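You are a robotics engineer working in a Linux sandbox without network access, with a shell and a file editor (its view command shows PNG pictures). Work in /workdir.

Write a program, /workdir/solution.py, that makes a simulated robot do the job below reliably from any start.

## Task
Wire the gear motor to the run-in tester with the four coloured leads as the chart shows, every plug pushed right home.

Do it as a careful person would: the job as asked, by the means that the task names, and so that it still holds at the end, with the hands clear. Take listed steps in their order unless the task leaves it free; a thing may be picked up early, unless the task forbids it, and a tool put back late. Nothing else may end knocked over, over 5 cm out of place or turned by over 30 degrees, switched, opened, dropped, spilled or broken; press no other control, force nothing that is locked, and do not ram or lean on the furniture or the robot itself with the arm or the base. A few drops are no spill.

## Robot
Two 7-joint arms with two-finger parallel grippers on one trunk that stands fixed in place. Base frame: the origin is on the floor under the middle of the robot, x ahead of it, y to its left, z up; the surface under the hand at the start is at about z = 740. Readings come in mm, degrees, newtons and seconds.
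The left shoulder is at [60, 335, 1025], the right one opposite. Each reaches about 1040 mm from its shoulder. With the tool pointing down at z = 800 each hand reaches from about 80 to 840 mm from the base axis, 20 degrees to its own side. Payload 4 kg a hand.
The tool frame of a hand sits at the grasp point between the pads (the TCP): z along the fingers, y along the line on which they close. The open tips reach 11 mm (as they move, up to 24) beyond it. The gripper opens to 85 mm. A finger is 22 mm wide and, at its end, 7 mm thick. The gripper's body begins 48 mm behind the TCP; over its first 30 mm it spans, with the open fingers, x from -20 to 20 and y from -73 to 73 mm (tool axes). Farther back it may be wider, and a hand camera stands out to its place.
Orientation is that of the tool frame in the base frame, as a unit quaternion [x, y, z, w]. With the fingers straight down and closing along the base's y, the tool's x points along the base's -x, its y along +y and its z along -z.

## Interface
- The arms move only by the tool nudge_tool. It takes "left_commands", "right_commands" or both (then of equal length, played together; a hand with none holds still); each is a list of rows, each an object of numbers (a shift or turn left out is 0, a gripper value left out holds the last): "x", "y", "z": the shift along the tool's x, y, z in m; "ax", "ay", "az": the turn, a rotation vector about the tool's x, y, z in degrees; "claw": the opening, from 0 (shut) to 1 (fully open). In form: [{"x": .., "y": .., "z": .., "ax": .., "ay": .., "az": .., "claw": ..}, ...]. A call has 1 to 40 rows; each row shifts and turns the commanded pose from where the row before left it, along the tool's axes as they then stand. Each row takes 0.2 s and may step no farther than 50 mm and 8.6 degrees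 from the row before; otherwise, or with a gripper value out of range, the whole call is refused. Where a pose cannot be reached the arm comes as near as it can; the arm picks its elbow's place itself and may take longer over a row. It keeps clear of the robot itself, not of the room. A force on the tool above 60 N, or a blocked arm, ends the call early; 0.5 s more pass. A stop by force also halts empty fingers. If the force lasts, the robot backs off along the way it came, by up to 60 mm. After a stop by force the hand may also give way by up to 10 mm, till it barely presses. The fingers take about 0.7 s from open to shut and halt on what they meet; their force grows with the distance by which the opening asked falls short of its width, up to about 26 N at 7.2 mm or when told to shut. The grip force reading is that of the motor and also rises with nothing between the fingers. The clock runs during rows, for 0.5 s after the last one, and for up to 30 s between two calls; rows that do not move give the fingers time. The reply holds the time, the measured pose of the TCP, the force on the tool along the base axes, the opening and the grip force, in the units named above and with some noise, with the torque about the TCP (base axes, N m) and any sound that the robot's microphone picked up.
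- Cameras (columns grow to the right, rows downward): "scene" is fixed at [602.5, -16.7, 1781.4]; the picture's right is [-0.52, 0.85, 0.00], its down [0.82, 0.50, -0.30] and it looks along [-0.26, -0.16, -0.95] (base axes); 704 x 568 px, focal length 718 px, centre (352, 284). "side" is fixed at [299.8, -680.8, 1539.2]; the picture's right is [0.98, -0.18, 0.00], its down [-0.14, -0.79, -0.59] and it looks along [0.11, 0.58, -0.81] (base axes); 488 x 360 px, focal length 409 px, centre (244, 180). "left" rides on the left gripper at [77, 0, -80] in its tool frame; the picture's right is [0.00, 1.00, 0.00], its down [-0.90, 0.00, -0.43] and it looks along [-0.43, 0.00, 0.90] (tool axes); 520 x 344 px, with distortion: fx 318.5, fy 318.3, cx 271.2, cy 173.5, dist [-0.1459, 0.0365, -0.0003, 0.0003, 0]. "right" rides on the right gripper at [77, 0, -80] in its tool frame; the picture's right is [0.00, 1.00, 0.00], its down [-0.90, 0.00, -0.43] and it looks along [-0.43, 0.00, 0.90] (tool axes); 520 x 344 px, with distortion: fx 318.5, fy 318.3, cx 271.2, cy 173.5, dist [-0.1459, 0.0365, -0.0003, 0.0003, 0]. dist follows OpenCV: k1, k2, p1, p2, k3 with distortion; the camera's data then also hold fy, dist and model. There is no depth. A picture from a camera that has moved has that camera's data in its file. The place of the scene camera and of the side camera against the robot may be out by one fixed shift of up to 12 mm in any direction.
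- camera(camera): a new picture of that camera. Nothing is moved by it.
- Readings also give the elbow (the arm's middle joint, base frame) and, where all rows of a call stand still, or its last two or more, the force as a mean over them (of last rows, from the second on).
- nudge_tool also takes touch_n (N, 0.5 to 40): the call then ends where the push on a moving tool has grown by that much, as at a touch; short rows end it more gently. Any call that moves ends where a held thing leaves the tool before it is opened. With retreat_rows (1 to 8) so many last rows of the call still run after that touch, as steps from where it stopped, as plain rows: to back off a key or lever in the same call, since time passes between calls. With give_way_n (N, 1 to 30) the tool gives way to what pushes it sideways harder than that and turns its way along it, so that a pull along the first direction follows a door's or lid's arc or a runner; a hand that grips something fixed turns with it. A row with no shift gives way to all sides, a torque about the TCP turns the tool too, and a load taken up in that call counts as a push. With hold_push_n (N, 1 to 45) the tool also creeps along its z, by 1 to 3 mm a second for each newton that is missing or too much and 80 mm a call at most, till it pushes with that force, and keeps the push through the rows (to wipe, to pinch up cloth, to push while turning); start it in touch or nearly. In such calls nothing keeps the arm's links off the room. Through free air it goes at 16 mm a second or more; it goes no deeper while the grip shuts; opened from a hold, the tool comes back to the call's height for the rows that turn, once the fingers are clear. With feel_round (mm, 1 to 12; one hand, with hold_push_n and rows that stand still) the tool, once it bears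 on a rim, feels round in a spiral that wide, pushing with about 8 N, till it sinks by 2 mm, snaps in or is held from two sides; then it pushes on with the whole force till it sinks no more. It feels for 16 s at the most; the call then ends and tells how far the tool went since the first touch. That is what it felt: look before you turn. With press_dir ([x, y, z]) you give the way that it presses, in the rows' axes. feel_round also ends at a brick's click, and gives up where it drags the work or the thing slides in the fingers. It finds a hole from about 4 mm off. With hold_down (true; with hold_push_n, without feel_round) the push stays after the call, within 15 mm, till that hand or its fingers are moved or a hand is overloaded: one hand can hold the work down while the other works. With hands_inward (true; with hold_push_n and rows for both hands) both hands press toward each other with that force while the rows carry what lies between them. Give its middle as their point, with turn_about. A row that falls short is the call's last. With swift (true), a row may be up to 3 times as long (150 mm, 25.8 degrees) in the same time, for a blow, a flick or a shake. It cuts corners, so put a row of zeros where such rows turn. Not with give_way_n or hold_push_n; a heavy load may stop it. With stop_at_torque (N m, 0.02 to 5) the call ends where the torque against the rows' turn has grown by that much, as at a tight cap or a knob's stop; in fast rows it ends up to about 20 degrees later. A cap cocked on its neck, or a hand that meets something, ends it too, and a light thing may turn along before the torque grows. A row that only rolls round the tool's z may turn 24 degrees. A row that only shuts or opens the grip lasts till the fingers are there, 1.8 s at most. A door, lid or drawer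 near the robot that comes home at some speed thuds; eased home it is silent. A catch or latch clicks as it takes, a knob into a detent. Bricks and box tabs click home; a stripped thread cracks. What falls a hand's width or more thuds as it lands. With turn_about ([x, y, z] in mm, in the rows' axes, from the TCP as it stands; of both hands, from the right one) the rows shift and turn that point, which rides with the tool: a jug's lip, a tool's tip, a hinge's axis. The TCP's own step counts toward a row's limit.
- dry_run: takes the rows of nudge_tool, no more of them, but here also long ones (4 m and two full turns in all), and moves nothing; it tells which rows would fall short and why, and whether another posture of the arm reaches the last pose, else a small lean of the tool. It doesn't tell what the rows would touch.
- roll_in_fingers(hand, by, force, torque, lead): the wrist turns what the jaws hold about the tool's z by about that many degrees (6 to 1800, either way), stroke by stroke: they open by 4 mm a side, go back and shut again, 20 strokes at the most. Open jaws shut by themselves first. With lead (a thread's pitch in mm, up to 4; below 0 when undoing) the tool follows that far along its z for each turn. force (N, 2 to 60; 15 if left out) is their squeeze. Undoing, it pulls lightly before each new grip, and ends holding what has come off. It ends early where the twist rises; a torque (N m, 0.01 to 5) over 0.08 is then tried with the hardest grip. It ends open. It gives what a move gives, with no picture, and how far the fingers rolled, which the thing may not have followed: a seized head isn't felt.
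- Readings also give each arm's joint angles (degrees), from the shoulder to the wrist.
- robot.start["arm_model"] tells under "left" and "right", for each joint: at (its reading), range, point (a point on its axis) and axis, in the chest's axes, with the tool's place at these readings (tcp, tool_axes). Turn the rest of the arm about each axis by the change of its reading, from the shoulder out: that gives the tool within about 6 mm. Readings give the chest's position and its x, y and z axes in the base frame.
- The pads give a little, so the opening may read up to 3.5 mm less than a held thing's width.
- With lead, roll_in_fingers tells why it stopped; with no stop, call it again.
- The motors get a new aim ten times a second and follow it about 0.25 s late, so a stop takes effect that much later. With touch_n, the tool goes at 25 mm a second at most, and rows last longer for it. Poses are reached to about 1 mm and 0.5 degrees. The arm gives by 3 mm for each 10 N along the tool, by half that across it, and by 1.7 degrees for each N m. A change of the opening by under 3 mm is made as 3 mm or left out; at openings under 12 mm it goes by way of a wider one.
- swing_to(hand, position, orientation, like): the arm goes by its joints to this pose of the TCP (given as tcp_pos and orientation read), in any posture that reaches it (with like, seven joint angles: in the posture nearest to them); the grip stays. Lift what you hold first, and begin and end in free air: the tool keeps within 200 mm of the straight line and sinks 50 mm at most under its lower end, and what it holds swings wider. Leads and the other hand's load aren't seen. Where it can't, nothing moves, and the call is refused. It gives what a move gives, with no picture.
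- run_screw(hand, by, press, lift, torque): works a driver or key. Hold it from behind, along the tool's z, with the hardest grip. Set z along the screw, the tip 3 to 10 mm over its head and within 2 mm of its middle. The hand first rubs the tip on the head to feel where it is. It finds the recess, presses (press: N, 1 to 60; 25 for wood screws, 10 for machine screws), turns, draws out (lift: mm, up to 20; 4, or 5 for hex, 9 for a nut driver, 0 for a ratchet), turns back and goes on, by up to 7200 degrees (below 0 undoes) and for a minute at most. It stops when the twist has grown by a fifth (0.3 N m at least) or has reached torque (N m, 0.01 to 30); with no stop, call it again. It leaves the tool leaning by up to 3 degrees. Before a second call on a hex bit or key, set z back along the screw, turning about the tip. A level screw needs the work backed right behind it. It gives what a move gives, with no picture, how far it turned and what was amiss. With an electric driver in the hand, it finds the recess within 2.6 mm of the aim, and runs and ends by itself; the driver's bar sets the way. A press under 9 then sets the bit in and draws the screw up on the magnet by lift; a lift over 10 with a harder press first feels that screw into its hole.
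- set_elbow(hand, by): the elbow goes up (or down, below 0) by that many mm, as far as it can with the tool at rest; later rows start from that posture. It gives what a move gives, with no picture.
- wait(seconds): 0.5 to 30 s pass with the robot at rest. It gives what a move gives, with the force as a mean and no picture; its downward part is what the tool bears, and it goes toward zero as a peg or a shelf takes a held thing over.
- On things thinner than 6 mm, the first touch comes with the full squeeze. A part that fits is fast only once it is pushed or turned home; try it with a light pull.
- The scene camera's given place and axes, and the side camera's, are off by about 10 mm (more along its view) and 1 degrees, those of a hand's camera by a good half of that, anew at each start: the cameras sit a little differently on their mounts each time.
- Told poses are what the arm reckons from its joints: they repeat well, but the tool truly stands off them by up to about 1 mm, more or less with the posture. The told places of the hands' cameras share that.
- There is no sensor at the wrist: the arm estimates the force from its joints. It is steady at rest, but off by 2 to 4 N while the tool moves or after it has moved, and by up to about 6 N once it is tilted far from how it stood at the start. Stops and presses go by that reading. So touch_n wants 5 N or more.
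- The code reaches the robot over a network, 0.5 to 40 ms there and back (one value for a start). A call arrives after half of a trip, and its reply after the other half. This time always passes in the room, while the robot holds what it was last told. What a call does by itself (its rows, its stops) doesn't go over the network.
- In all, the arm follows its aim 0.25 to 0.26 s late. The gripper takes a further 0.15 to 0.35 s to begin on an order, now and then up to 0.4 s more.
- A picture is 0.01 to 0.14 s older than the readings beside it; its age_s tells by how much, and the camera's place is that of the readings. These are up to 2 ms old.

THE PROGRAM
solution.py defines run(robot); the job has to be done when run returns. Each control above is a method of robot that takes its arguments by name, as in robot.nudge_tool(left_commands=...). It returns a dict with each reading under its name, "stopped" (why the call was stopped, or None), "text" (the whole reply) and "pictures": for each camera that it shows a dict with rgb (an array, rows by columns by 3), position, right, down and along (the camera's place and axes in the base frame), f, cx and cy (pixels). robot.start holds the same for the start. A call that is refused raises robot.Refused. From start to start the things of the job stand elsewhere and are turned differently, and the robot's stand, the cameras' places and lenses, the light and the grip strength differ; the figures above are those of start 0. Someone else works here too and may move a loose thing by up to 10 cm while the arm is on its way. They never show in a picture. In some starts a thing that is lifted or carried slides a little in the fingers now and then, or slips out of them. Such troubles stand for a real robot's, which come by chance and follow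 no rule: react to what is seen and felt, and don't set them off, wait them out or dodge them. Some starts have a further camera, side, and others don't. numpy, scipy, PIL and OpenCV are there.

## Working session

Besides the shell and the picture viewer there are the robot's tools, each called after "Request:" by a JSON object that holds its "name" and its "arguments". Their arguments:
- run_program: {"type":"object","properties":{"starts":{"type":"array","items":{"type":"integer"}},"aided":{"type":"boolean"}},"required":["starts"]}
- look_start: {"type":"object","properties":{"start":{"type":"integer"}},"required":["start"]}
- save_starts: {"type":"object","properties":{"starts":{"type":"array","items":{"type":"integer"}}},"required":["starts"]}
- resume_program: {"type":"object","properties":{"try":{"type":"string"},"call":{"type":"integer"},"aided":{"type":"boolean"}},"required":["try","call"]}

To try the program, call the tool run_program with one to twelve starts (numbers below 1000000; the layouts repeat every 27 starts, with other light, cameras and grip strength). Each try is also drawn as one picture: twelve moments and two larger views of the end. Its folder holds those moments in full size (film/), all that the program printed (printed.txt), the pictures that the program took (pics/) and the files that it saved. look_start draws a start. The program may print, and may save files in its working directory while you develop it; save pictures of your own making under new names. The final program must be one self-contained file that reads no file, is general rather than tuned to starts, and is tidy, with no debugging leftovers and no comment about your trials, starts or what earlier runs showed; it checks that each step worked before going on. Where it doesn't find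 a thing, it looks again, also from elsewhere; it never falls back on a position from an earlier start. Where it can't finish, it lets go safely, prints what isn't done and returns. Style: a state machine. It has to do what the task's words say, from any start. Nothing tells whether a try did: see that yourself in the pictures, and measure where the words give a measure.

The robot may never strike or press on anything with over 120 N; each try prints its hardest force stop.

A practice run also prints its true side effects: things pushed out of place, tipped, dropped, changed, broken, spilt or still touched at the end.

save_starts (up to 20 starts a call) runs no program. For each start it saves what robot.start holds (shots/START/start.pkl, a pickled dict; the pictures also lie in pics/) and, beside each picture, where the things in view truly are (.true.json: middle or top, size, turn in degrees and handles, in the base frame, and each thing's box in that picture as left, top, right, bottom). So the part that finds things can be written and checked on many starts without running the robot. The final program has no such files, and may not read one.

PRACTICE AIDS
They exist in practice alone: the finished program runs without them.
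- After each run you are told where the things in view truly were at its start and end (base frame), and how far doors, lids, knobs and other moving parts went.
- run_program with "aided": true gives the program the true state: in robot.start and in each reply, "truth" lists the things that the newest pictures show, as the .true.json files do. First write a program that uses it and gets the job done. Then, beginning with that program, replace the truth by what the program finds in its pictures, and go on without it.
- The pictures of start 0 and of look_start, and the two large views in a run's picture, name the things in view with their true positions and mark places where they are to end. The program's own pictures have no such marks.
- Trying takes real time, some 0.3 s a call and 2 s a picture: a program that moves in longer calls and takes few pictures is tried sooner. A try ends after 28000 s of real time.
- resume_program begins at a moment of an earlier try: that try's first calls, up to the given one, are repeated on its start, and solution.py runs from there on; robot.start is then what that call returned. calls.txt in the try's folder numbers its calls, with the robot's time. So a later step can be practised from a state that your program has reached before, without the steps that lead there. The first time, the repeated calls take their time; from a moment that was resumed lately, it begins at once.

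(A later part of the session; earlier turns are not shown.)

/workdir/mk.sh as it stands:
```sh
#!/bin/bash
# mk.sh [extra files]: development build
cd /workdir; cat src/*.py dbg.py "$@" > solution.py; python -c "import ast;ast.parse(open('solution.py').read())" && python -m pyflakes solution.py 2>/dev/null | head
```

```bash
cd /workdir && cat src/30_sockets.py src/35_bench.py src/40_colour.py src/45_leads.py src/50_grip.py
```

```text
# ---------------------------------------------------------------- sockets

def find_socket_rows(view):
    """The rows of four sockets in a picture, as rough places, the green earth socket last."""
    z = TABLE_Z + np.mean(list(PANEL_HEIGHT.values()))
    step = max(0.4, (view.position[2] - z) / view.focal[0] * 0.7)
    middle = view.on_level(view.centre, z)
    span = min(450.0, 1.8 * np.linalg.norm(view.position - middle))
    grid = level_grid(middle - span, middle + span, z, step)
    top = cv2.GaussianBlur(view.sample(grid), (0, 0), 0.8)
    blue = top[..., 2]
    size = int(34 / step) | 1
    paper = cv2.morphologyEx(blue, cv2.MORPH_CLOSE, np.ones((size, size), np.uint8))
    dark = ((blue < 0.68 * paper) & view.sees(grid)).astype(np.uint8)
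    discs = []
    for outline in cv2.findContours(dark, cv2.RETR_CCOMP, cv2.CHAIN_APPROX_NONE)[0]:
        area = -cv2.contourArea(outline, True) * step ** 2
        (col, row), radius = cv2.minEnclosingCircle(outline)
        if not 70 < area < 900 or area < 0.74 * np.pi * (radius * step) ** 2:
            continue
        colour = cv2.getRectSubPix(top, (int(1.4 * radius),) * 2, (col, row)).mean((0, 1))
        discs.append((grid[0, 0] + [row * step, col * step, 0], radius * step, colour[1] / (colour[2] + 5)))
    rows = []
    for (earth, radius, greenness), (first, _, _) in itertools.permutations(discs, 2):
        pitch = np.linalg.norm(first - earth) / 3
        if greenness < 1.4 or not 3.4 < pitch / radius < 5.4:
            continue
        row = np.linspace(first, earth, 4)
        if all(min(np.linalg.norm(disc[0] - place) for disc in discs) < 0.07 * pitch for place in row[1:3]):
            rows.append(view.position + (row - view.position) * SOCKET_PITCH / pitch)
    return rows


def measure_socket(view, place):
    """The middle of a socket's disc, on the level of the rough place; None where its rim doesn't show."""
    angles = np.linspace(0, 2 * np.pi, 60, endpoint=False)
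    spokes = np.stack([np.cos(angles), np.sin(angles), 0 * angles], -1)
    radii = np.arange(4.6, 12.5, 0.1)
    place = np.array(place, float)
    for _ in range(4):
        points = place + spokes[:, None] * radii[:, None]
        if not view.sees(points).all():
            return None
        profiles = ndimage.gaussian_filter1d(view.sample(points)[..., 2], 2, axis=1)
        disc, paper = np.median(profiles[:, :12]), np.percentile(profiles[:, -20:], 70, axis=1)
        bright = profiles > ((disc + paper) / 2)[:, None]
        good = (paper > 1.4 * disc + 5) & (paper > 0.7 * np.median(paper)) & ~bright[:, 0]
        if good.sum() < 30:
            return None
        rim, model = radii[bright.argmax(1)][good], np.c_[spokes[good, :2], np.ones(good.sum())]
        fit = least_squares(lambda p: model @ p - rim, [0, 0, SOCKET_RADIUS], loss='cauchy', f_scale=0.15)
        place[:2] += fit.x[:2]
    round_enough = (np.abs(fit.fun) < 0.4).sum() >= 30 and abs(fit.x[2] - SOCKET_RADIUS) < 1.2
    return place if round_enough else None


def socket_row(middle, turn):
    return np.asarray(middle) + np.outer([-1.5, -0.5, 0.5, 1.5], heading(turn)) * SOCKET_PITCH


def calibrate(sightings, rough_row):
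    """The socket row, the camera's mounting error and the misfit in pixels, from views of that row."""
    def misfit(p):
        errors = [p[4:7] * 0.03, p[7:] * 0.4]
        for view, pixels in sightings:
            view.remount(p[4:])
            errors.append((view.project(socket_row(p[:3], p[3])) - pixels).ravel())
        return np.concatenate(errors)

    guess = np.r_[rough_row.mean(0), azimuth_of(rough_row[3] - rough_row[0]), np.zeros(6)]
    fit = least_squares(misfit, guess, loss='soft_l1', f_scale=0.5)
    return socket_row(fit.x[:3], fit.x[3]), fit.x[4:], np.sqrt(np.mean(fit.fun[6:] ** 2))


# ---------------------------------------------------------------- the two units

class Unit:
    """The tester or the motor: its row of sockets and the boxes that it fills."""

    def __init__(self, kind, sockets):
        self.kind, self.sockets = kind, sockets
        self.middle = sockets.mean(0)
        left = unit(sockets[0] - sockets[-1])
        self.axes = np.array([np.cross(left, UP), left, UP]).T
        self.foot = self.middle - UP * PANEL_HEIGHT[kind]
        self.boxes = np.array(UNIT_BOXES[kind], float).reshape(-1, 3, 2)

    def distance(self, points):
        """How far each point is from the unit."""
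        local = ((np.asarray(points) - self.foot) @ self.axes)[..., None, :]
        outside = np.maximum(np.maximum(self.boxes[..., 0] - local, local - self.boxes[..., 1]), 0)
        return np.linalg.norm(outside, axis=-1).min(-1)

    def corners(self):
        return [self.foot + np.array(list(itertools.product(*box))) @ self.axes.T for box in self.boxes]


def finger_outlines(opening):
    """Corners of two solids, in the tool's frame, that enclose the fingers."""
    half, tip = opening / 2, FINGER_TIP - 13 * (opening / FULL_OPENING) ** 2
    sections = (tip, half - 1, half + 9), (tip - 38, half - 2, half + 14), (tip - 60, half - 25, min(half + 40, 75))
    corners = [(x, y, z) for x in (-12, 12) for z, inner, outer in sections for y in (inner, outer)]
    return [np.array(corners) * [1, side, 1] for side in (1, -1)]


def open_area(view, opening, units):
    """The pixels that show neither a finger nor a unit."""
    mask = np.ones(view.rgb.shape[:2], np.float32)
    for corners in [view.from_tool(outline) for outline in finger_outlines(opening)] + \
                   [corners for each in units for corners in each.corners()]:
        shares = np.linspace(0, 1, 9)[:, None, None, None]
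        points = (corners[:, None] * shares + corners * (1 - shares)).reshape(-1, 3)
        points = points[(points - view.position) @ view.axes[:, 2] > 15]
        if len(points):
            cv2.fillConvexPoly(mask, cv2.convexHull(np.clip(view.project(points), -3000, 3000).round().astype(np.int32)), 0)
    return mask


# ---------------------------------------------------------------- colours

def tints(log_rgb):
    """Lightness, red against green, and blue against yellow."""
    red, green, blue = np.moveaxis(log_rgb, -1, 0)
    return np.stack([(red + green + blue) / 3, red - green, blue - (red + green) / 2], -1)


def tints_against_bench(view, usable):
    """Each pixel's tints less those of the bare bench around it, and where the bench is bare."""
    image = tints(np.log(cv2.GaussianBlur(view.rgb, (0, 0), 0.6) + 10))
    usual = np.median(image[usable > 0], 0)
    bench = np.broadcast_to(usual, image.shape)
    for limits in ([0.45, 0.07, 0.09], [0.2, 0.05, 0.05]):
        bare = (np.all(np.abs(cv2.blur(image - bench, (3, 3))) < limits, -1) * usable).astype(np.float32)
        weight = cv2.GaussianBlur(bare, (0, 0), 12)[..., None]
        bench = (cv2.GaussianBlur(image * bare[..., None], (0, 0), 12) + 0.01 * usual) / (weight + 0.01)
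    return image - bench, bare


def hull_of_large_parts(mask):
    parts, count = ndimage.label(cv2.erode(mask, np.ones((3, 3), np.uint8)))
    large = np.flatnonzero(np.bincount(parts.ravel())[1:] > 0.015 * mask.size) + 1
    hull = np.zeros_like(mask)
    if len(large):
        cv2.fillConvexPoly(hull, cv2.convexHull(np.argwhere(np.isin(parts, large))[:, ::-1].astype(np.int32)), 1)
    return hull


def ramp(values, low, high):
    return np.clip((values - low) / (high - low), 0, 1)


def colour_maps(image):
    """How much each pixel of tints against the bench looks like each lead, and like a gilt pin."""
    light, red, blue = np.moveaxis(image, -1, 0)
    green = ramp(-red - 1.5 * np.maximum(blue, 0), 0.12, 0.32)
    cool = ramp(blue, 0.03, 0.095)
    return {'green': green,
            'brown': ramp(red + 0.25 * blue, 0.04, 0.16),
            'black': ramp(-light, 0.35, 0.7) * ramp(blue, -0.03, 0.03) * (1 - green),
            'grey': cool * ramp(ndimage.minimum_filter(light, 3), -0.65, -0.4),
            'cool': cool,
            'pin': ramp(-blue - 1.5 * np.abs(red), 0.03, 0.16)}


# ---------------------------------------------------------------- leads on the bench

@dataclass
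class Plug:
    """A plug that lies on the bench; the azimuth is the way its pin points."""
    middle: np.ndarray
    azimuth: float
    fit: float = 1.0

    def at(self, along, across=0.0):
        return self.middle + np.multiply.outer(along, heading(self.azimuth)) + np.multiply.outer(across, heading(self.azimuth + 90))

    def turned(self, yaw):
        """The plug once jaws that are turned against it have shut on it."""
        return Plug(self.at(GRIP_ALONG + 0.06 * abs(yaw)) - heading(self.azimuth + yaw) * GRIP_ALONG, self.azimuth + yaw)

    def outline(self):
        return self.at(*patch(BODY_REAR, BODY_FRONT, -7, 7))

    def covers(self, points, rear, front, half_width):
        """Which points lie in a rectangle about the plug's axis."""
        along, across = ((points - self.middle) @ heading(self.azimuth + turn) for turn in (0, 90))
        return (along > rear) & (along < front) & (np.abs(across) < half_width)


@dataclass
class Lead:
    colour: str
    plugs: list
    cable: np.ndarray

    def line(self):
        """The middle line from the front of one plug's body to the front of the other's."""
        along = np.arange(BODY_FRONT, -PLUG_HALF, -1)
        return np.vstack([self.plugs[0].at(along), self.cable] + [plug.at(along[::-1]) for plug in self.plugs[1:]])


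def patch(rear, front, right, left):
    along, across = np.meshgrid(np.linspace(rear, front, int((front - rear) / 1.5) + 2),
                                np.linspace(right, left, int((left - right) / 1.5) + 2))
    return np.array([along.ravel(), across.ravel()])


PLUG_PARTS = {'body': patch(BODY_REAR + 0.5, BODY_FRONT - 0.5, -6, 6),
              'boot': patch(-PLUG_HALF, BODY_REAR - 1, -2, 2),
              'pin': patch(BODY_FRONT + 4, PLUG_HALF - 1, -1, 1),
              'around': np.hstack([patch(BODY_REAR, BODY_FRONT + 6, 9, 11), patch(BODY_REAR, BODY_FRONT + 6, -11, -9),
                                   patch(BODY_FRONT + 2, BODY_FRONT + 7, -8, 8),
                                   patch(-PLUG_HALF, BODY_REAR - 4, 6, 9), patch(-PLUG_HALF, BODY_REAR - 4, -9, -6)])}


class TopView:
    """A stretch of the bench from above, a pixel to the millimetre, put together from pictures."""

    def __init__(self, shots, units, low, high, z):
        self.grid = level_grid(low, high, z, 1.0)
        total, weights = 0.0, 0.0
        for view, opening in shots:
            usable = open_area(view, opening, units)
            image, bare = tints_against_bench(view, usable)
            usable *= hull_of_large_parts(bare)
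            nearness = (200 / np.linalg.norm(self.grid - view.position, axis=-1)) ** 10
            weight = view.sample(self.grid, cv2.blur(usable, (3, 3))) ** 8 * view.sees(self.grid) * nearness
            total, weights = total + view.sample(self.grid, image) * weight[..., None], weights + weight
        self.bench = weights > 1e-9
        self.tints = total / (weights[..., None] + 1e-10)
        self.maps = colour_maps(self.tints)
        self.smooth = {name: cv2.GaussianBlur(image, (0, 0), 1.0) for name, image in self.maps.items()}

    def read(self, image, points):
        return ndimage.map_coordinates(image, np.moveaxis((points - self.grid[0, 0])[..., :2], -1, 0), order=1)

    def cell(self, point):
        return tuple(np.clip(np.round(point - self.grid[0, 0])[:2].astype(int), 0, np.array(self.bench.shape) - 1))

    def likeness(self, plug, hue):
        body, boot, around = (self.share(plug, part, hue) for part in ('body', 'boot', 'around'))
        return (body - around + 0.25 * boot + 0.5 * self.share(plug, 'pin', 'pin')) / 1.75

    def share(self, plug, part, hue):
        return self.read(self.smooth[hue], plug.at(*PLUG_PARTS[part])).mean(-1)

    def plugs(self, colour):
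        """The plugs of a colour, best fit first."""
        hue = 'cool' if colour in ('black', 'grey') else colour
        spots, count = ndimage.label(cv2.blur(self.maps[hue], (9, 9)) > 0.85)
        found = []
        for spot, area in enumerate(ndimage.sum(spots > 0, spots, range(1, count + 1)), 1):
            if area > 1500:
                continue
            seeds = self.grid[::2, ::2][spots[::2, ::2] == spot]
            if not len(seeds):
                continue
            scores = np.array([self.likeness(Plug(seeds[:, None], azimuth), hue) for azimuth in range(0, 360, 12)])
            turn, seed = np.unravel_index(scores.argmax(), scores.shape)
            guess = Plug(seeds[seed], 12.0 * turn)
            fit = minimize(lambda p: -self.likeness(Plug(guess.middle + [p[0], p[1], 0], guess.azimuth + 3 * p[2]), hue),
                           np.zeros(3), method='Nelder-Mead',
                           options={'initial_simplex': np.r_[np.zeros((1, 3)), 2 * np.eye(3)], 'xatol': 0.05, 'fatol': 1e-4})
            plug = Plug(guess.middle + [fit.x[0], fit.x[1], 0], guess.azimuth + 3 * fit.x[2], -fit.fun)
            dark = np.median(self.read(self.tints[..., 0], plug.at(*PLUG_PARTS['boot']))) < -0.5
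            if plug.fit > 0.5 and self.share(plug, 'pin', 'pin') > 0.15 and (hue != 'cool' or dark == (colour == 'black')):
                found.append(plug)
        found.sort(key=lambda plug: -plug.fit)
        return [plug for k, plug in enumerate(found)
                if all(np.linalg.norm(plug.middle - better.middle) > 12 for better in found[:k])]

    def trace(self, colour, start, end):
        """The middle line of a cable between two points, in steps of a millimetre."""
        cost = (0.03 + (1 - self.smooth[colour]) ** 2).ravel()
        cells = np.arange(cost.size).reshape(self.bench.shape)
        links = [(cells[:, :-1], cells[:, 1:], 1.0), (cells[:-1], cells[1:], 1.0),
                 (cells[:-1, :-1], cells[1:, 1:], 1.41), (cells[:-1, 1:], cells[1:, :-1], 1.41)]
        first, second, length = (np.concatenate([np.broadcast_to(link[k], link[0].shape).ravel() for link in links]) for k in range(3))
        graph = coo_matrix(((cost[first] + cost[second]) * length, (first, second)), (cost.size,) * 2)
        before = dijkstra(graph, directed=False, indices=cells[self.cell(end)], return_predecessors=True)[1]
        path = [cells[self.cell(start)]]
        while before[path[-1]] >= 0:
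            path.append(before[path[-1]])
        line = ndimage.gaussian_filter1d(self.grid.reshape(-1, 3)[path], 2.5, axis=0, mode='nearest')
        run = np.r_[0, np.cumsum(np.linalg.norm(np.diff(line, axis=0), axis=1))]
        return np.stack([np.interp(np.arange(run[-1] + 1), run, axis) for axis in line.T], -1)

    def lead(self, colour):
        """The lead of a colour with those of its plugs that show; None if neither does."""
        plugs = self.plugs(colour)[:2]
        if not plugs:
            return None
        return Lead(colour, plugs, self.trace(colour, plugs[0].at(-PLUG_HALF), plugs[-1].at(-PLUG_HALF)))

    def clutter(self, plug):
        """Points of the cables and of the plug bodies that lie near a plug."""
        taken = (np.max([self.maps[hue] for hue in ('brown', 'green', 'cool')], 0) > 0.6).astype(np.uint8)
        taken[plug.covers(self.grid, -60, PLUG_HALF + 3, PLUG_RADIUS + 2)] = 0
        cables, bodies = (cv2.morphologyEx(taken, cv2.MORPH_OPEN, cv2.getStructuringElement(cv2.MORPH_ELLIPSE, (size, size)))
                          for size in (3, 12))
        return self.grid[cables > 0], self.grid[bodies > 0]

    def burden(self, lead, other):
        """How much of another lead lies across this one and would have to slide off it."""
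        gaps = cKDTree(lead.line()).query(other.line())[0]
        crossings, count = ndimage.label(gaps < 2.0)
        own, others = (np.median(self.tints_at(each.cable), 0) for each in (lead, other))
        burden = 0
        for crossing in range(1, count + 1):
            steps = np.flatnonzero(crossings == crossing)
            seen = self.tints_at(other.line()[steps]).mean(0)
            if np.linalg.norm(seen - others) < np.linalg.norm(seen - own):
                burden += min(steps[-1], len(gaps) - steps[0])
        return burden

    def tints_at(self, points):
        return np.stack([self.read(self.tints[..., k], points) for k in range(3)], -1) * [1, 2, 3]


# ---------------------------------------------------------------- a plug in the fingers

@dataclass
class Grip:
    """Where a held plug's pin is, in the tool's frame: the middle of its round tip and the way it points."""
    tip: np.ndarray
    pitch: float

    @property
    def axis(self):
        return np.array([np.cos(np.radians(self.pitch)), 0, np.sin(np.radians(self.pitch))])

    @property
    def upright_tilt(self):
        """The tool's tilt at which the pin points straight down."""
        return self.pitch - 90

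    def at(self, along, above=0.0):
        """A point on the plug, counted from its middle."""
        return self.tip + self.axis * (along - PIN_TIP) + np.cross([0, 1, 0], self.axis) * above

    def moved(self, slide, turn):
        pivot = self.at(*GRIP_CENTRE)
        swung = Rotation.from_euler('y', -turn, degrees=True).apply(self.tip + self.axis * slide - pivot)
        return Grip(pivot + swung, self.pitch + turn)

    def is_firm(self):
        """Whether enough of the body is between the pads and the pin stands clear of them."""
        offset = NOMINAL_GRIP.at(*GRIP_CENTRE) - self.at(*GRIP_CENTRE)
        return abs(self.pitch - PICK_TILT) < 18 and abs(offset @ self.axis) < 7 and np.linalg.norm(offset) < 9


def lowest_corner(tilt):
    return np.array([-FINGER_HALF_WIDTH * np.sign(tilt), 0, FINGER_TIP])


NOMINAL_GRIP = Grip(lowest_corner(PICK_TILT) - Grip(np.zeros(3), PICK_TILT).at(GRIP_ALONG, LOW_GRIP - PLUG_RADIUS), PICK_TILT)


def gilt_image(view):
    """How much yellower than white each pixel is."""
    grey = view.rgb.mean(-1)
    bright = view.rgb[(grey > np.percentile(grey, 75)) & (view.rgb.max(-1) < 252)]
    white = np.median(bright, 0) if len(bright) > 100 else np.full(3, 255.0)
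    red, green, blue = np.moveaxis(view.rgb / white, -1, 0)
    return (np.minimum(red, green) - blue - 0.6 * np.maximum(np.abs(red - 1.1 * green) - 0.15 * green, 0)).astype(np.float32)


def see_pin(view, grip):
    """The pixels where the pin comes out from behind the body and where it ends; None if it doesn't show."""
    step = 0.2
    along, across = np.arange(-12, 48, step), np.arange(-7, 7, step)
    points = view.from_tool(grip.at(0) + along[:, None, None] * grip.axis + across[:, None] * [0, 1, 0])
    strip = cv2.GaussianBlur(view.sample(points, gilt_image(view)), (0, 0), 1.5)
    core = ndimage.uniform_filter1d(strip, int(3 / step), axis=1)
    sides = np.maximum(*(ndimage.shift(core, (0, way * 4.5 / step), order=0, mode='nearest') for way in (1, -1)))
    ridge = ndimage.uniform_filter1d(core - sides, int(8 / step), axis=0)
    row, column = np.unravel_index(ridge.argmax(), ridge.shape)
    if ridge[row, column] < 0.04:
        return None
    profile = core[:, column]
    parts = ndimage.label(profile > 0.5 * np.median(profile[max(row - 15, 0):row + 15]))[0]
    rows = np.flatnonzero(parts == parts[row])
    if not parts[row] or not 6 < len(rows) * step < 22:
        return None
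    ends = []
    for end, part in ((rows[0], rows[:len(rows) // 2]), (rows[-1], rows[len(rows) // 2:])):
        section = strip[part].mean(0) * (np.abs(across - across[column]) < 3.5)
        inside = np.flatnonzero(section > 0.4 * section.max())
        ends.append(view.project(points[end, inside].mean(0)))
    return np.array(ends)


def measure_grip(view, expected):
    """The grip that explains the pin in a picture by a slide and a turn in the fingers; None without a pin."""
    seen = see_pin(view, expected)
    if seen is None:
        return None

    def changed(p):
        grip = expected.moved(p[0], p[1])
        return Grip(grip.tip + [0, p[2], 0], grip.pitch)

    def misfit(p, stiffness):
        grip = changed(p)
        ray = unit(grip.tip - view.to_tool(view.position))
        rim = grip.tip + PIN_RADIUS * unit(grip.axis - ray * (ray @ grip.axis))
        errors = view.project(view.from_tool([grip.at(*BODY_EDGE), rim])) - seen
        return np.r_[errors[:, 1], errors[1, 0], stiffness * p[1]]

    turned, unturned = (least_squares(misfit, np.zeros(3), args=(stiffness,)).x for stiffness in (0.02, 2.0))
    return changed(turned if abs(turned[1]) > 5 else unturned)
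```

```bash
cd /workdir && grep -n -E "STATE|TROUBLE|DRY" runs/019_start3/trace.txt | cut -c1-300 | tail -40; cat data.py rs.py lib.py | head -120
```

```text
202:STATE 19 survey 214.6 black
215:STATE 20 g 223.9 black
219:STATE 21 take_first 227.7 grey
230:STATE 22 take_second 239.2 grey
242:STATE 23 carry 253.5 grey
247:STATE 24 find_holes 259.6 grey
276:STATE 25 push_home 281.2 grey
284:STATE 26 inspect 290.0 grey
287:STATE 27 survey 290.0 grey
301:STATE 28 g 300.9 grey
305:STATE 29 take_first 306.6 green
316:STATE 30 draw_out 317.5 green
320:TROUBLE a move fell short (out of reach)
321:STATE 31 regroup 326.0 green
324:STATE 32 draw_out 331.1 green
326:  DRY right hand would fall short: row 7, 8, 9, 10, 11, 12, 13, 14, 15, 16, 17, 18, 19, 20, 21, 22, 23, 24, 25, 26, 27, 28, 29, 30, 31, 32, 33, 34, 35, 36, 37, 38, 39, 40 (row 7: joint 6, 7 at its end (1 is at the shoulder); short by 7.0 mm and 6.0 degrees; another 
327:  DRY right hand would fall short: row 7, 8, 9, 10, 11, 12, 13, 14, 15, 16, 17, 18, 19, 20, 21, 22, 23, 24, 25, 26, 27, 28, 29, 30, 31, 32, 33, 34, 35, 36, 37, 38, 39, 40 (row 7: joint 6, 7 at its end (1 is at the shoulder); short by 7.0 mm and 6.0 degrees; another 
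328:  DRY right hand would fall short: row 7, 8, 9, 10, 11, 12, 13, 14, 15, 16, 17, 18, 19, 20, 21, 22, 23, 24, 25, 26, 27, 28, 29, 30, 31, 32, 33, 34, 35, 36, 37, 38, 39, 40 (row 7: joint 6, 7 at its end (1 is at the shoulder); short by 7.0 mm and 6.0 degrees; another 
329:  DRY right hand would fall short: row 7, 8, 9, 10, 11, 12, 13, 14, 15, 16, 17, 18, 19, 20, 21, 22, 23, 24, 25, 26, 27, 28, 29, 30, 31, 32, 33, 34, 35, 36, 37, 38, 39, 40 (row 7: joint 6, 7 at its end (1 is at the shoulder); short by 7.0 mm and 6.0 degrees; another 
331:TROUBLE a move fell short (out of reach)
332:STATE 33 regroup 337.2 green
335:STATE 34 draw_out 342.9 green
337:  DRY right hand would fall short: row 7, 8, 9, 10, 11, 12, 13, 14, 15, 16, 17, 18, 19, 20, 21, 22, 23, 24, 25, 26, 27, 28, 29, 30, 31, 32, 33, 34, 35, 36, 37, 38, 39, 40 (row 7: joint 6, 7 at its end (1 is at the shoulder); short by 8.0 mm and 7.0 degrees; another 
338:  DRY right hand would fall short: row 7, 8, 9, 10, 11, 12, 13, 14, 15, 16, 17, 18, 19, 20, 21, 22, 23, 24, 25, 26, 27, 28, 29, 30, 31, 32, 33, 34, 35, 36, 37, 38, 39, 40 (row 7: joint 6, 7 at its end (1 is at the shoulder); short by 8.0 mm and 7.0 degrees; another 
339:  DRY right hand would fall short: row 7, 8, 9, 10, 11, 12, 13, 14, 15, 16, 17, 18, 19, 20, 21, 22, 23, 24, 25, 26, 27, 28, 29, 30, 31, 32, 33, 34, 35, 36, 37, 38, 39, 40 (row 7: joint 6, 7 at its end (1 is at the shoulder); short by 8.0 mm and 7.0 degrees; another 
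340:  DRY right hand would fall short: row 7, 8, 9, 10, 11, 12, 13, 14, 15, 16, 17, 18, 19, 20, 21, 22, 23, 24, 25, 26, 27, 28, 29, 30, 31, 32, 33, 34, 35, 36, 37, 38, 39, 40 (row 7: joint 6, 7 at its end (1 is at the shoulder); short by 8.0 mm and 7.0 degrees; another 
342:TROUBLE a move fell short (out of reach)
343:STATE 35 regroup 346.1 green
346:STATE 36 draw_out 349.0 green
348:  DRY right hand would fall short: row 7, 8, 9, 10, 11, 12, 13, 14, 15, 16, 17, 18, 19, 20, 21, 22, 23, 24, 25, 26, 27, 28, 29, 30, 31, 32, 33, 34, 35, 36, 37, 38, 39, 40 (row 7: joint 6, 7 at its end (1 is at the shoulder); short by 8.0 mm and 7.0 degrees; another 
349:  DRY right hand would fall short: row 7, 8, 9, 10, 11, 12, 13, 14, 15, 16, 17, 18, 19, 20, 21, 22, 23, 24, 25, 26, 27, 28, 29, 30, 31, 32, 33, 34, 35, 36, 37, 38, 39, 40 (row 7: joint 6, 7 at its end (1 is at the shoulder); short by 8.0 mm and 7.0 degrees; another 
350:  DRY right hand would fall short: row 7, 8, 9, 10, 11, 12, 13, 14, 15, 16, 17, 18, 19, 20, 21, 22, 23, 24, 25, 26, 27, 28, 29, 30, 31, 32, 33, 34, 35, 36, 37, 38, 39, 40 (row 7: joint 6, 7 at its end (1 is at the shoulder); short by 8.0 mm and 7.0 degrees; another 
351:  DRY right hand would fall short: row 7, 8, 9, 10, 11, 12, 13, 14, 15, 16, 17, 18, 19, 20, 21, 22, 23, 24, 25, 26, 27, 28, 29, 30, 31, 32, 33, 34, 35, 36, 37, 38, 39, 40 (row 7: joint 6, 7 at its end (1 is at the shoulder); short by 8.0 mm and 7.0 degrees; another 
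353:TROUBLE a move fell short (out of reach)
354:STATE 37 regroup 352.1 green
357:  DRY right hand would fall short: row 8, 9, 10, 11, 12, 13, 14, 15, 16, 17, 18, 19, 20, 21, 22, 23, 24, 25, 26, 27, 28, 29, 30, 31, 32 (row 8: joint 6, 7 at its end (1 is at the shoulder); short by 7.0 mm and 3.0 degrees; another posture of the arm reaches the last
358:  DRY right hand would fall short: row 8, 9, 10, 11, 12, 13, 14, 15, 16, 17, 18, 19, 20, 21, 22, 23, 24, 25, 26, 27, 28, 29, 30, 31, 32 (row 8: joint 6, 7 at its end (1 is at the shoulder); short by 7.0 mm and 3.0 degrees; another posture of the arm reaches the last
359:  DRY right hand would fall short: row 8, 9, 10, 11, 12, 13, 14, 15, 16, 17, 18, 19, 20, 21, 22, 23, 24, 25, 26, 27, 28, 29, 30, 31, 32 (row 8: joint 6, 7 at its end (1 is at the shoulder); short by 7.0 mm and 3.0 degrees; another posture of the arm reaches the last
360:  DRY right hand would fall short: row 8, 9, 10, 11, 12, 13, 14, 15, 16, 17, 18, 19, 20, 21, 22, 23, 24, 25, 26, 27, 28, 29, 30, 31, 32 (row 8: joint 6, 7 at its end (1 is at the shoulder); short by 7.0 mm and 3.0 degrees; another posture of the arm reaches the last
362:TROUBLE a move fell short (out of reach)
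exec(open('/workdir/lib.py').read())
def load(d):
    L,U=pickle.load(open(d+'/log.pkl','rb'))
    views=[(tag,h,View(p,U[h][1]),g,t) for tag,h,p,g,t in L]
    return views,{h:U[h][0] for h in U}
DIRS=sorted(glob.glob('/workdir/runs/013_*'))+['/workdir/runs/011_start33','/workdir/runs/010_start24','/workdir/runs/010_start16']
# rs.py try snap_index [state] [extra files]: build solution.py to resume at a snapshot
import sys,pickle,base64,subprocess
d,k=sys.argv[1],int(sys.argv[2]); rest=sys.argv[3:]
s=dict(pickle.load(open(d+'/log.pkl','rb'))[1][k])
if rest and not rest[0].endswith('.py'): s['state']=rest.pop(0)
open('/workdir/tmp/resume.py','w').write('\nRESUME = %r\n'%base64.b64encode(pickle.dumps(s)).decode())
subprocess.run(['/workdir/mk.sh','/workdir/tmp/resume.py']+rest)
calls=[l.split() for l in open(d+'/calls.txt') if l[0].isdigit()]
print(s['state'],'call',[c for c in calls if c[3]!='camera' and float(c[1])<=s['time']+0.06][-1])
import glob,pickle,time,sys,json
for _f in sorted(glob.glob('/workdir/src/*.py')): exec(compile(open(_f).read(),_f,'exec'))
np.set_printoptions(precision=2,suppress=True,linewidth=170)
```

```bash
cd /workdir && sed -n 300,327p runs/019_start3/trace.txt | cut -c1-260; echo; grep -h -A8 "STATE.*draw_out" runs/019_start{7,8,16}/trace.txt | grep -v DRY | cut -c1-170 | head -60
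```

```text
  pic 59 r
STATE 28 g 300.9 grey
  mv l 303.2 [374.9  84.9 985. ] 180 13 err 0.4 0.3 q [-4, 37, -63, 89, -158, -81, -60] F [ 1.  -1.4 -0.6] g 84.7   
  mv l 306.6 [ 380.  480. 1060.] 180 0 err 0.9 0.3 q [-84, 28, -88, 96, -151, -84, -7] F [ 0.7 -1.8 -1.5] g 84.7   
  choose ('take_first', 'green', 'right', array([ 380.4, -332. ,  745.2]), None, {'green': 2})
STATE 29 take_first 306.6 green
  mv r 309.8 [ 378.3 -267.3  960.2] 272 30 err 2.7 0.8 q [-14, 43, -80, 109, -128, -98, 8] F [1.  2.8 2.2] g 27.4   
  mv r 311.2 [ 378.3 -267.3  823.6] 272 30 err 2.3 0.8 q [-6, 58, -67, 118, -115, -87, -6] F [0.3 1.  1.8] g 27.4   
  pic 60 r
  clutter (array([ 380.6, -331.7,  747.2]), 264, np.float64(0.92), 'cables', 0, 'bodies', 0)
  mv r 313.2 [ 380.8 -313.3  787. ] 272 55 err 2.1 0.9 q [9, 69, -49, 112, -113, -99, -13] F [-0.1  0.9  0.9] g 27.4   
  mv r 315.1 [ 380.8 -313.3  765. ] 272 55 err 2.2 0.8 q [9, 72, -48, 111, -110, -98, -15] F [0.2 1.1 1.5] g 27.4   
  set_jaws (0, [14.1], '')
  mv r 317.5 [ 380.8 -313.3  815. ] 272 55 err 1.2 0.9 q [9, 65, -50, 112, -115, -99, -11] F [ 0.1  3.2 -0.5] g 14.1   
  pic 61 r
  measure_grip (array([11.8, -0.4, 45.6]), np.float64(55.0))
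STATE 30 draw_out 317.5 green
  mv r 319.4 [ 374.9 -313.3  980.2] 272 30 err 2.5 0.8 q [-24, 37, -80, 112, -130, -95, 18] F [ 0.1  0.1 -0.2] g 14.1   
  mv r 322.1 [ 414.9 -110.  1040.2] 330 15 err 3.6 0.7 q [-8, 44, -96, 96, -122, -98, 61] F [0.6 0.  1.8] g 14.1   
  mv r 326.0 [ 399.9  125.  1315.2] 395 70 err 7.5 0.6 q [3, 31, -108, 95, -82, -79, 100] F [1.6 2.1 0.7] g 14.1  !!! 
TROUBLE a move fell short (out of reach)
STATE 31 regroup 326.0 green
  mv r 329.2 [ 392.7  123.9 1348.7] 35 70 err 0.8 0.5 q [3, 29, -109, 89, -84, -79, 105] F [0.4 4.  1.3] g 14.1   
  mv r 331.1 [ 374.9  123.9 1348.7] 35 30 err 0.7 0.4 q [48, 34, -86, 23, -98, -115, 147] F [ 2.   0.7 -0.6] g 14.1   
STATE 32 draw_out 331.1 green
  mv r 331.8 [ 374.9  123.9 1348.7] 35 30 err 0.5 0.4 q [47, 34, -86, 23, -98, -115, 147] F [ 1.4  1.4 -0.8] g 14.1   
  DRY right hand would fall short: row 7, 8, 9, 10, 11, 12, 13, 14, 15, 16, 17, 18, 19, 20, 21, 22, 23, 24, 25, 26, 27, 28, 29, 30, 31, 32, 33, 34, 35, 36, 37, 38, 39, 40 (row 7: joint 6, 7 at its end (1 is at the shoulder); short by 7.0 mm and 6.0 degrees; an
  DRY right hand would fall short: row 7, 8, 9, 10, 11, 12, 13, 14, 15, 16, 17, 18, 19, 20, 21, 22, 23, 24, 25, 26, 27, 28, 29, 30, 31, 32, 33, 34, 35, 36, 37, 38, 39, 40 (row 7: joint 6, 7 at its end (1 is at the shoulder); short by 7.0 mm and 6.0 degrees; an

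STATE 18 draw_out 209.7 black
  mv r 210.4 [ 263.3 -333.6  980.2] 250 -5 err 1.1 0.4 q [-95, 34, -120, 128, -152, -69, 31] F [-0.6  2.2 -0.4] g 14.0   
  mv r 213.6 [ 424.9 -140.  1040.2] 330 15 err 1.0 0.3 q [-16, 33, -85, 97, -132, -85, 74] F [ 0.1  1.3 -1.1] g 14.0   
  mv r 217.5 [ 409.9   95.  1315.2] 395 70 err 0.5 0.3 q [-14, 24, -110, 97, -91, -65, 101] F [ 0.8  1.7 -0.1] g 14.0   
  mv r 219.3 [ 409.9   40.  1250.2] 385 65 err 1.1 0.2 q [-18, 22, -110, 105, -94, -71, 91] F [ 0.4  1.5 -0.3] g 14.0   
  mv r 221.6 [ 409.9 -100.  1170.2] 350 45 err 0.3 0.3 q [-15, 17, -96, 100, -119, -87, 82] F [ 0.5  2.2 -1. ] g 14.0   
  mv r 224.6 [ 379.9 -290.  1030.2] 290 10 err 0.6 0.2 q [-50, 27, -93, 106, -144, -82, 58] F [1.3 1.7 0.2] g 14.0   
STATE 19 take_second 224.6 black
  mv r 226.7 [ 374.9 -435.   850.2] 250 -10 err 0.9 0.1 q [-75, 46, -74, 122, -133, -50, 45] F [-1.1  3.2 -1.5] g 14.0   
--
STATE 6 draw_out 103.0 black
  mv r 105.1 [ 284.1 -301.1  980. ] 262 30 err 1.0 0.2 q [-23, 32, -85, 119, -142, -94, 3] F [ 1.8  1.4 -1.4] g 13.9   
  mv r 108.1 [ 385.1 -170.  1040. ] 330 15 err 0.6 0.2 q [-21, 45, -107, 104, -125, -99, 60] F [-0.6  1.3  1.5] g 13.9   
  mv r 112.0 [ 370.1   65.  1315. ] 395 70 err 0.8 0.1 q [-11, 31, -124, 102, -86, -82, 99] F [ 1.5 -0.5 -0.7] g 13.9   
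  mv r 113.8 [ 370.1   10.  1250. ] 385 65 err 0.9 0.2 q [-14, 29, -123, 110, -91, -88, 88] F [ 2.9 -0.5 -1.4] g 13.9   
  mv r 116.1 [ 370.1 -130.  1170. ] 350 45 err 0.5 0.2 q [-21, 24, -116, 106, -116, -100, 74] F [0.3 0.1 1.5] g 13.9   
  mv r 119.1 [ 340.1 -320.  1030. ] 290 10 err 0.9 0.2 q [-56, 41, -114, 113, -136, -94, 44] F [ 1.3  0.  -0.7] g 13.9   
STATE 7 take_second 119.1 black
  mv r 121.2 [ 340.1 -465.   850. ] 250 -10 err 1.1 0.2 q [-85, 68, -97, 124, -117, -74, 32] F [0.6 0.4 0.3] g 13.9   
--
STATE 11 draw_out 160.4 black
  mv r 161.2 [ 340.1 -465.   980. ] 250 -5 err 1.0 0.5 q [-86, 54, -109, 112, -133, -88, 37] F [ 0.6 -0.4 -1.6] g 13.9   
  mv r 164.8 [ 385.1 -170.  1040. ] 330 15 err 0.8 0.1 q [-22, 41, -104, 104, -127, -95, 63] F [-1.1 -0.2 -1.2] g 13.9   
  mv r 168.8 [ 370.1   65.  1315. ] 395 70 err 1.1 0.3 q [-9, 32, -124, 102, -85, -84, 99] F [ 1.8 -1.2 -0.9] g 13.9   
  mv r 170.5 [ 370.1   10.  1250. ] 385 65 err 0.5 0.3 q [-12, 30, -123, 110, -90, -90, 87] F [ 0.4  1.3 -1. ] g 13.9   
  mv r 172.8 [ 370.1 -130.  1170. ] 350 45 err 0.3 0.2 q [-20, 24, -116, 106, -116, -100, 73] F [ 0.3 -0.2  0.1] g 13.9   
  mv r 175.8 [ 340.1 -320.  1030. ] 290 10 err 0.8 0.3 q [-57, 38, -112, 112, -138, -92, 46] F [ 0.5  0.4 -0.5] g 13.9   
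STATE 12 take_second 175.8 black
  mv r 177.9 [ 340.1 -465.   850. ] 250 -10 err 1.2 0.5 q [-85, 65, -94, 124, -119, -71, 34] F [-1.1 -0.8  1. ] g 13.9   
--
STATE 14 draw_out 199.3 black
  mv r 200.1 [ 340.1 -465.   980. ] 250 -5 err 1.5 0.2 q [-87, 52, -108, 113, -134, -85, 38] F [-1.   0.2 -0.2] g 13.9   
  mv r 203.6 [ 385.1 -170.  1040. ] 330 15 err 0.3 0.1 q [-23, 39, -102, 104, -128, -93, 64] F [-1.5  0.4 -0.6] g 13.9   
  mv r 207.6 [ 370.1   65.  1315. ] 395 70 err 1.1 0.2 q [-11, 31, -123, 102, -86, -82, 99] F [-0.3 -0.4 -1.2] g 13.9   
  mv r 209.4 [ 370.1   10.  1250. ] 385 65 err 1.0 0.4 q [-14, 29, -123, 110, -91, -88, 88] F [ 2.7 -0.7 -0.4] g 13.9   
  mv r 211.7 [ 370.1 -130.  1170. ] 350 45 err 1.2 0.3 q [-20, 24, -116, 105, -116, -100, 74] F [-0.9 -1.1 -2.5] g 13.9   
  mv r 214.7 [ 340.1 -320.  1030. ] 290 10 err 1.5 0.2 q [-55, 41, -114, 113, -136, -94, 43] F [-0.8  2.2 -1.1] g 13.9   
STATE 15 take_second 214.7 black
  mv r 216.8 [ 340.1 -465.   850. ] 250 -10 err 2.3 0.4 q [-85, 68, -97, 125, -117, -74, 31] F [-1.8 -0.1  0.1] g 13.9   
--
STATE 23 draw_out 281.2 brown
  mv l 283.3 [374.1 102.4 980. ] 84 30 err 0.5 0.1 q [21, 40, -53, 87, -139, -99, 16] F [-2.8  1.2 -1.7] g 13.9   
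  mv l 285.9 [ 415.1  140.  1040. ] 30 15 err 0.6 0.2 q [-16, 30, -83, 98, -134, -83, 75] F [-1.9  3.1 -1.6] g 13.9   
  mv l 289.8 [ 400.1  -95.  1315. ] -35 70 err 0.6 0.2 q [-16, 22, -110, 98, -93, -63, 101] F [-0.6  2.2 -3.1] g 13.9   
  mv l 291.6 [ 400.1  -40.  1250. ] -25 65 err 0.7 0.3 q [-19, 20, -111, 106, -95, -69, 91] F [-0.9  0.9 -0.6] g 13.9   
  mv l 293.9 [ 400.1  100.  1170. ] 10 45 err 1.0 0.3 q [-17, 14, -96, 100, -121, -85, 83] F [-0.5  0.8 -0.6] g 13.9   
  mv l 296.9 [ 370.1  290.  1030. ] 70 10 err 1.1 0.1 q [-53, 23, -93, 107, -147, -80, 61] F [-1.1  1.   1.1] g 13.9   
STATE 24 take_second 296.9 brown
  mv l 299.0 [370.1 435.  850. ] 110 -10 err 1.3 0.1 q [-75, 44, -71, 123, -136, -48, 48] F [-2.4  0.2  1.4] g 13.9   
--
STATE 32 draw_out 365.0 green
  mv r 367.1 [ 339.2 -394.2  980. ] 258 30 err 1.0 0.3 q [-42, 35, -84, 116, -132, -94, 17] F [-0.5  1.2 -0.6] g 13.9   
  mv r 370.6 [ 415.1 -110.  1040. ] 330 15 err 0.8 0.3 q [-8, 45, -96, 94, -122, -99, 62] F [ 0.8  0.5 -1.4] g 13.9   
  mv r 374.6 [ 400.1  125.  1315. ] 395 70 err 1.1 0.3 q [1, 29, -106, 94, -84, -74, 100] F [-0.4 -1.7  0.7] g 13.9   
  mv r 376.4 [ 400.1   70.  1250. ] 385 65 err 1.2 0.2 q [-1, 26, -104, 102, -89, -80, 89] F [0.4 0.2 0.5] g 13.9   
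  mv r 378.7 [ 400.1  -70.  1170. ] 350 45 err 0.5 0.1 q [0, 24, -94, 97, -113, -98, 75] F [0.6 0.3 2.2] g 13.9   
  mv r 381.7 [ 370.1 -260.  1030. ] 290 10 err 0.9 0.3 q [-42, 33, -98, 106, -140, -88, 46] F [ 0.5  1.1 -0.3] g 13.9   
STATE 33 take_second 381.7 green
  mv r 383.8 [ 370.1 -405.   850. ] 250 -10 err 1.3 0.1 q [-74, 53, -84, 125, -124, -57, 30] F [ 0.1  0.3 -0.3] g 13.9   
--
```

```bash
cd /workdir && cat kin.py ikm.py hang1.py | head -120
```

```text
import numpy as np, pickle
from scipy.spatial.transform import Rotation as Rot
class Arm:
    def __init__(s,start,h):
        m=start['arm_model'][h]; s.at=np.array(m['at']); s.rng=np.array(m['range']); 
        c=np.array(start['chest position']); s.pt=np.array(m['point'])+c; s.ax=np.array(m['axis']); s.ax/=np.linalg.norm(s.ax,axis=1)[:,None]
        s.tcp=np.array(m['tcp'])+c; s.R=Rot.from_matrix(np.array(m['tool_axes']).T).as_matrix()
    def fk(s,q):
        R=np.eye(3);t=np.zeros(3);P=[];A=[]
        for i in range(7):
            P.append(R@s.pt[i]+t);A.append(R@s.ax[i])
            Ri=Rot.from_rotvec(s.ax[i]*np.radians(q[i]-s.at[i])).as_matrix()
            t=t+R@(s.pt[i]-Ri@s.pt[i]);R=R@Ri
        return R@s.tcp+t,R@s.R,np.array(P),np.array(A)
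    def ik(s,p,R,q0,it=100):
        q=np.array(q0,float)
        for _ in range(it):
            t,Rt,P,A=s.fk(q)
            e=np.r_[(p-t)/300,Rot.from_matrix(R@Rt.T).as_rotvec()]
            if np.abs(e).max()<1e-3: return q,True
            J=np.vstack([np.cross(A,t-P).T/300,A.T])
            d=np.degrees(J.T@np.linalg.solve(J@J.T+1e-3*np.eye(6),e))
            d*=min(1,15/np.abs(d).max())
            q=q+d; q[[0,2,4,6]]=(q[[0,2,4,6]]+180)%360-180
            q[[1,3,5]]=np.clip(q[[1,3,5]],s.rng[[1,3,5],0],s.rng[[1,3,5],1])
        return q,False
def frame(az,tilt):
    # camera side toward azimuth az; fingers lean toward that side by tilt
    a=np.radians(az);t=np.radians(tilt);d=np.array([np.cos(a),np.sin(a),0]);u=np.array([0,0,1.])
    z=d*np.sin(t)-u*np.cos(t);x=d*np.cos(t)+u*np.sin(t)
    return np.array([x,np.cross(z,x),z]).T
if __name__=='__main__':
    st=pickle.load(open('shots/0/start.pkl','rb'))
    np.set_printoptions(precision=0,suppress=True,linewidth=150)
    rng=np.random.default_rng(0)
    for h,p,az,tl in [('left',[350,200,765],90,50),('left',[250,100,765],90,50),('left',[530,60,830],180,-40),('right',[350,-330,765],-90,50),('right',[530,-230,900],180,-40)]:
        a=Arm(st,h);print(h,p,az,tl);S=[]
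        for k in range(120):
            q0=a.at+rng.normal(size=7)*[50,20,60,20,120,60,120]
            q,ok=a.ik(np.array(p,float),frame(az,tl),q0)
            P=a.fk(q)[2]
            if ok and P[3][2]>1100 and q[1]>0: S.append((q,P[3],P[5]))
        S.sort(key=lambda s:(s[0][5]>0,s[1][1]))
        for q,e,w in S[::max(1,len(S)//10)]: print('  ',q,e,w)
import numpy as np
from scipy.spatial.transform import Rotation
def _rot(a,t):
    K=np.array([[0,-a[2],a[1]],[a[2],0,-a[0]],[-a[1],a[0],0]]); return np.eye(3)+np.sin(t)*K+(1-np.cos(t))*K@K
def fk(s,q):
    R=np.eye(3);t=np.zeros(3);P=np.zeros((7,3));A=np.zeros((7,3)); d=np.radians(q-s.at)
    for i in range(7):
        P[i]=R@s.pt[i]+t;A[i]=R@s.ax[i]; Ri=_rot(s.ax[i],d[i]); t=t+R@(s.pt[i]-Ri@s.pt[i]);R=R@Ri
    return R@s.tcp+t,R@s.R,P,A
LIM=np.array([175,126,175,71.5,175,117,175.]); MID=np.array([0,0,0,73.5,0,0,0.])
def follow(a,q,p0,p1,par=(0,8,0,0),step=40,path=None):
    n=max(1,int(np.ceil(max(np.linalg.norm(p1.point-p0.point)/step,np.hypot(p1.azimuth-p0.azimuth,p1.tilt-p0.tilt)/7.5))))*2
    for s in np.arange(1,n+1)/n:
        g=p0.toward(p1,s); G=g.axes
        for it in range(2):
            t,Rt,P,Ax=fk(a,q); E=G@Rt.T
            e=np.r_[(g.point-t)/300,(E[2,1]-E[1,2])/2,(E[0,2]-E[2,0])/2,(E[1,0]-E[0,1])/2]
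            J=np.vstack([np.cross(Ax,t-P).T/300,Ax.T]); Ji=J.T@np.linalg.inv(J@J.T+1e-5*np.eye(6))
            dq=np.degrees(Ji@e)
            if it==0:
                u=(q-MID)/LIM; room=LIM-np.abs(q-MID)
                grad=-par[0]*np.sign(u)*np.maximum(0,1-room/par[1])**par[2]-par[3]*u
                dq+=grad-Ji@(J@grad)
            q=q+dq
        if path is not None: path.append(q)
    return q
exec(open("fit_ik.py").read().split("if __na"+"me__")[0])
from ikm import follow,fk,LIM,MID
def psi(h,q):
    t,R,P,Ax=fk(A[h],q); s,e,w=P[1],P[3],P[5]; a=unit(w-s); up=unit(UP-a*a[2]); side=np.cross(up,a)*(1 if h=='l' else -1)
    return np.degrees(np.arctan2((e-s)@side,(e-s)@up))
def set_psi(h,q,target):
    p=fk(A[h],q)
    for _ in range(80):
        t,Rt,P,Ax=fk(A[h],q); J=np.vstack([np.cross(Ax,t-P).T/300,Ax.T]); n=np.linalg.svd(J)[2][-1]
        d=psi(h,q+n*0.1)-psi(h,q); err=target-psi(h,q)
        if abs(err)<0.5: break
        q=q+n*np.clip(err/d*0.1,-3,3); q=A[h].ik(p[0],p[1],q)[0]
    return q
if __name__=='__main__':
    M=moves('runs/015_start7')
    for h in 'lr': print([int(psi(h,q)) for p,q,e in M[h]])
    t,R,P,Ax=fk(A['l'],M['l'][5][1]); print(np.linalg.norm(P[3]-P[1]),np.linalg.norm(P[5]-P[3]),np.linalg.norm(t-P[5]))
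    q0=np.array([12,66,-52,110,-121,-101,-15.]); p0=Pose(np.array([352.6,284.4,815.1]),91,55)
    for xh in (250,330,420):
      for yh in (0,100):
        best=[]
        for az in (-40,-20,0,20,40,60):
            for tilt in (20,40,55,70):
                g=Pose(np.array([xh,yh,1270.+(55-tilt)*.9])+heading(az)*80,az,tilt)
                mid=Pose(np.array([380,220,1020.]),(az+90)/2-10,15); path=[]
                q=follow(A['l'],q0,p0,mid,(0,8,1,0),path=path); q=follow(A['l'],q,mid,g,(0,8,1,0),path=path)
                path=np.array(path); m=(LIM-np.abs(path-MID)).min(0); w=Hand.wrist(g)
                best.append((min(m[[0,1,2,4,5,6]]),az,tilt,q.round(),w.round(),round(psi('l',q))))
        best.sort(key=lambda b:-b[0]); print(xh,yh)
        for b in best[:3]: print('   %.0f'%b[0],*b[1:])
```

```bash
cd /workdir && grep -B32 "TROUBLE.*does not find" runs/019_start7/trace.txt | cut -c1-190 | sed 's/q \[[^]]*\]//' ; echo ======; grep -B22 "TROUBLE.*does not go" runs/019_start16/trace.txt | cut -c1-190| sed 's/q \[[^]]*\]//'
```

```text
  pic 38 l
  measure_grip (array([10.8,  0.3, 49.7]), np.float64(54.7))
  socket [-0. -0.  0.]
  mv l 245.6 [459.1  94.6 863.3] 180 -35 err 1.0 0.4  F [-1.8  0.8  0.2] g 14.0   
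  mv l 248.8 [459.1  94.6 848.3] 180 -35 err 8.1 0.6  F [-2.7  0.9  2.9] g 14.0 stopped in row 13 (left hand): touch's lin !!! 
  depth 1.9
  depth 1.9
  mv l 250.1 [462.6  94.6 881.5] 180 -35 err 1.6 0.6  F [-1.8  0.5 -0.5] g 14.0   
  pic 39 l
  measure_grip (array([12.7,  0.2, 46.2]), np.float64(54.7))
  socket [0.5 0.2 0. ]
  mv l 251.5 [463.2  94.9 861.6] 180 -35 err 0.9 0.6  F [-1.6  1.6 -0.9] g 14.0   
  mv l 254.2 [463.2  94.9 846.6] 180 -35 err 10.2 0.6  F [-2.3  2.3  2. ] g 14.0 stopped in row 11 (left hand): touch's lin !!! 
  depth -0.1
  depth -0.1
  mv l 255.6 [463.   94.9 881.7] 180 -35 err 2.0 0.7  F [-1.   1.6 -0.2] g 14.0   
  pic 40 l
  measure_grip (array([12.7,  0.2, 46.4]), np.float64(54.5))
  socket [0.3 0.2 0. ]
  mv l 257.0 [462.7  94.9 861.7] 180 -35 err 1.7 0.5  F [-1.6  1.5 -0.5] g 14.0   
  mv l 259.9 [462.7  94.9 846.7] 180 -35 err 9.8 0.8  F [-3.   0.6  1.9] g 14.0 stopped in row 12 (left hand): touch's lin !!! 
  depth 0.2
  depth 0.2
  mv l 261.2 [463.2  94.9 881.5] 180 -35 err 1.9 0.5  F [-1.   0.9 -1.8] g 14.0   
  pic 41 l
  measure_grip (array([13. ,  0.1, 45.9]), np.float64(54.4))
  socket [0.1 0.1 0. ]
  mv l 262.6 [463.   94.8 861.5] 180 -36 err 1.5 0.4  F [-0.8  1.3  0.8] g 14.0   
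  mv l 265.3 [463.   94.8 846.5] 180 -36 err 9.5 0.5  F [-0.5  1.  -0.2] g 14.0 stopped in row 11 (left hand): touch's lin !!! 
  depth 0.4
  depth 0.4
  mv l 266.7 [463.6  94.8 881.1] 180 -36 err 2.1 0.5  F [-1.5  1.6 -1.5] g 14.0   
TROUBLE the black pin does not find its socket
======
  mv l 323.2 [325.1 -42.7 970.5] 180 -10 err 1.0 0.2  F [-1.3  1.2 -1. ] g 14.1   
  mv r 323.2 [ 360.5 -373.   970.5] 220 -10 err 0.5 0.3  F [0.2 2.7 1.2] g 14.1   
  mv l 325.0 [412.6 -42.7 881.8] 180 -35 err 0.6 0.2  F [ 1.6  1.6 -0.2] g 14.1   
  mv r 325.0 [ 424.1 -320.8  941.2] 220 -35 err 1.4 0.2  F [-1.5 -0.3  2.2] g 14.1   
STATE 32 find_holes 325.0 grey
  pic 60 l
  measure_grip (array([11.2,  0.1, 46.4]), np.float64(55.0))
  socket [0.9 0.  0. ]
  mv l 326.6 [413.5 -42.8 861.8] 180 -35 err 0.4 0.3  F [0.4 2.  1.2] g 14.1   
  mv l 330.2 [413.5 -42.8 846.8] 180 -35 err 1.9 0.2  F [-0.9 -0.1  4.1] g 14.1   
  depth 8.5
  pic 61 r
  measure_grip (array([ 8.2,  0. , 51.4]), np.float64(54.9))
  socket [0.3 0.2 0. ]
  mv r 331.6 [ 423.7 -320.   921.8] 220 -35 err 1.1 0.3  F [-1.8  0.6  4.2] g 14.1   
  mv r 335.1 [ 423.7 -320.   906.8] 220 -35 err 2.7 0.6  F [0.1 3.6 6.6] g 14.1   
  depth 7.4
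STATE 33 push_home 335.1 grey
  mv l 338.6 [413.5 -42.8 822.8] 180 -35 err 18.7 0.8  F [0.1 0.5 1.7] g 14.1 stopped in row 15 (left hand): touch's lin !!! snap
  depth 15.2
  mv r 340.9 [ 423.7 -320.   882.8] 220 -35 err 21.0 0.6  F [-2.   4.  -2.1] g 14.1 stopped in row 9 (right hand): touch's lin !!! snap
  depth 12.8
TROUBLE the grey plug does not go home
```

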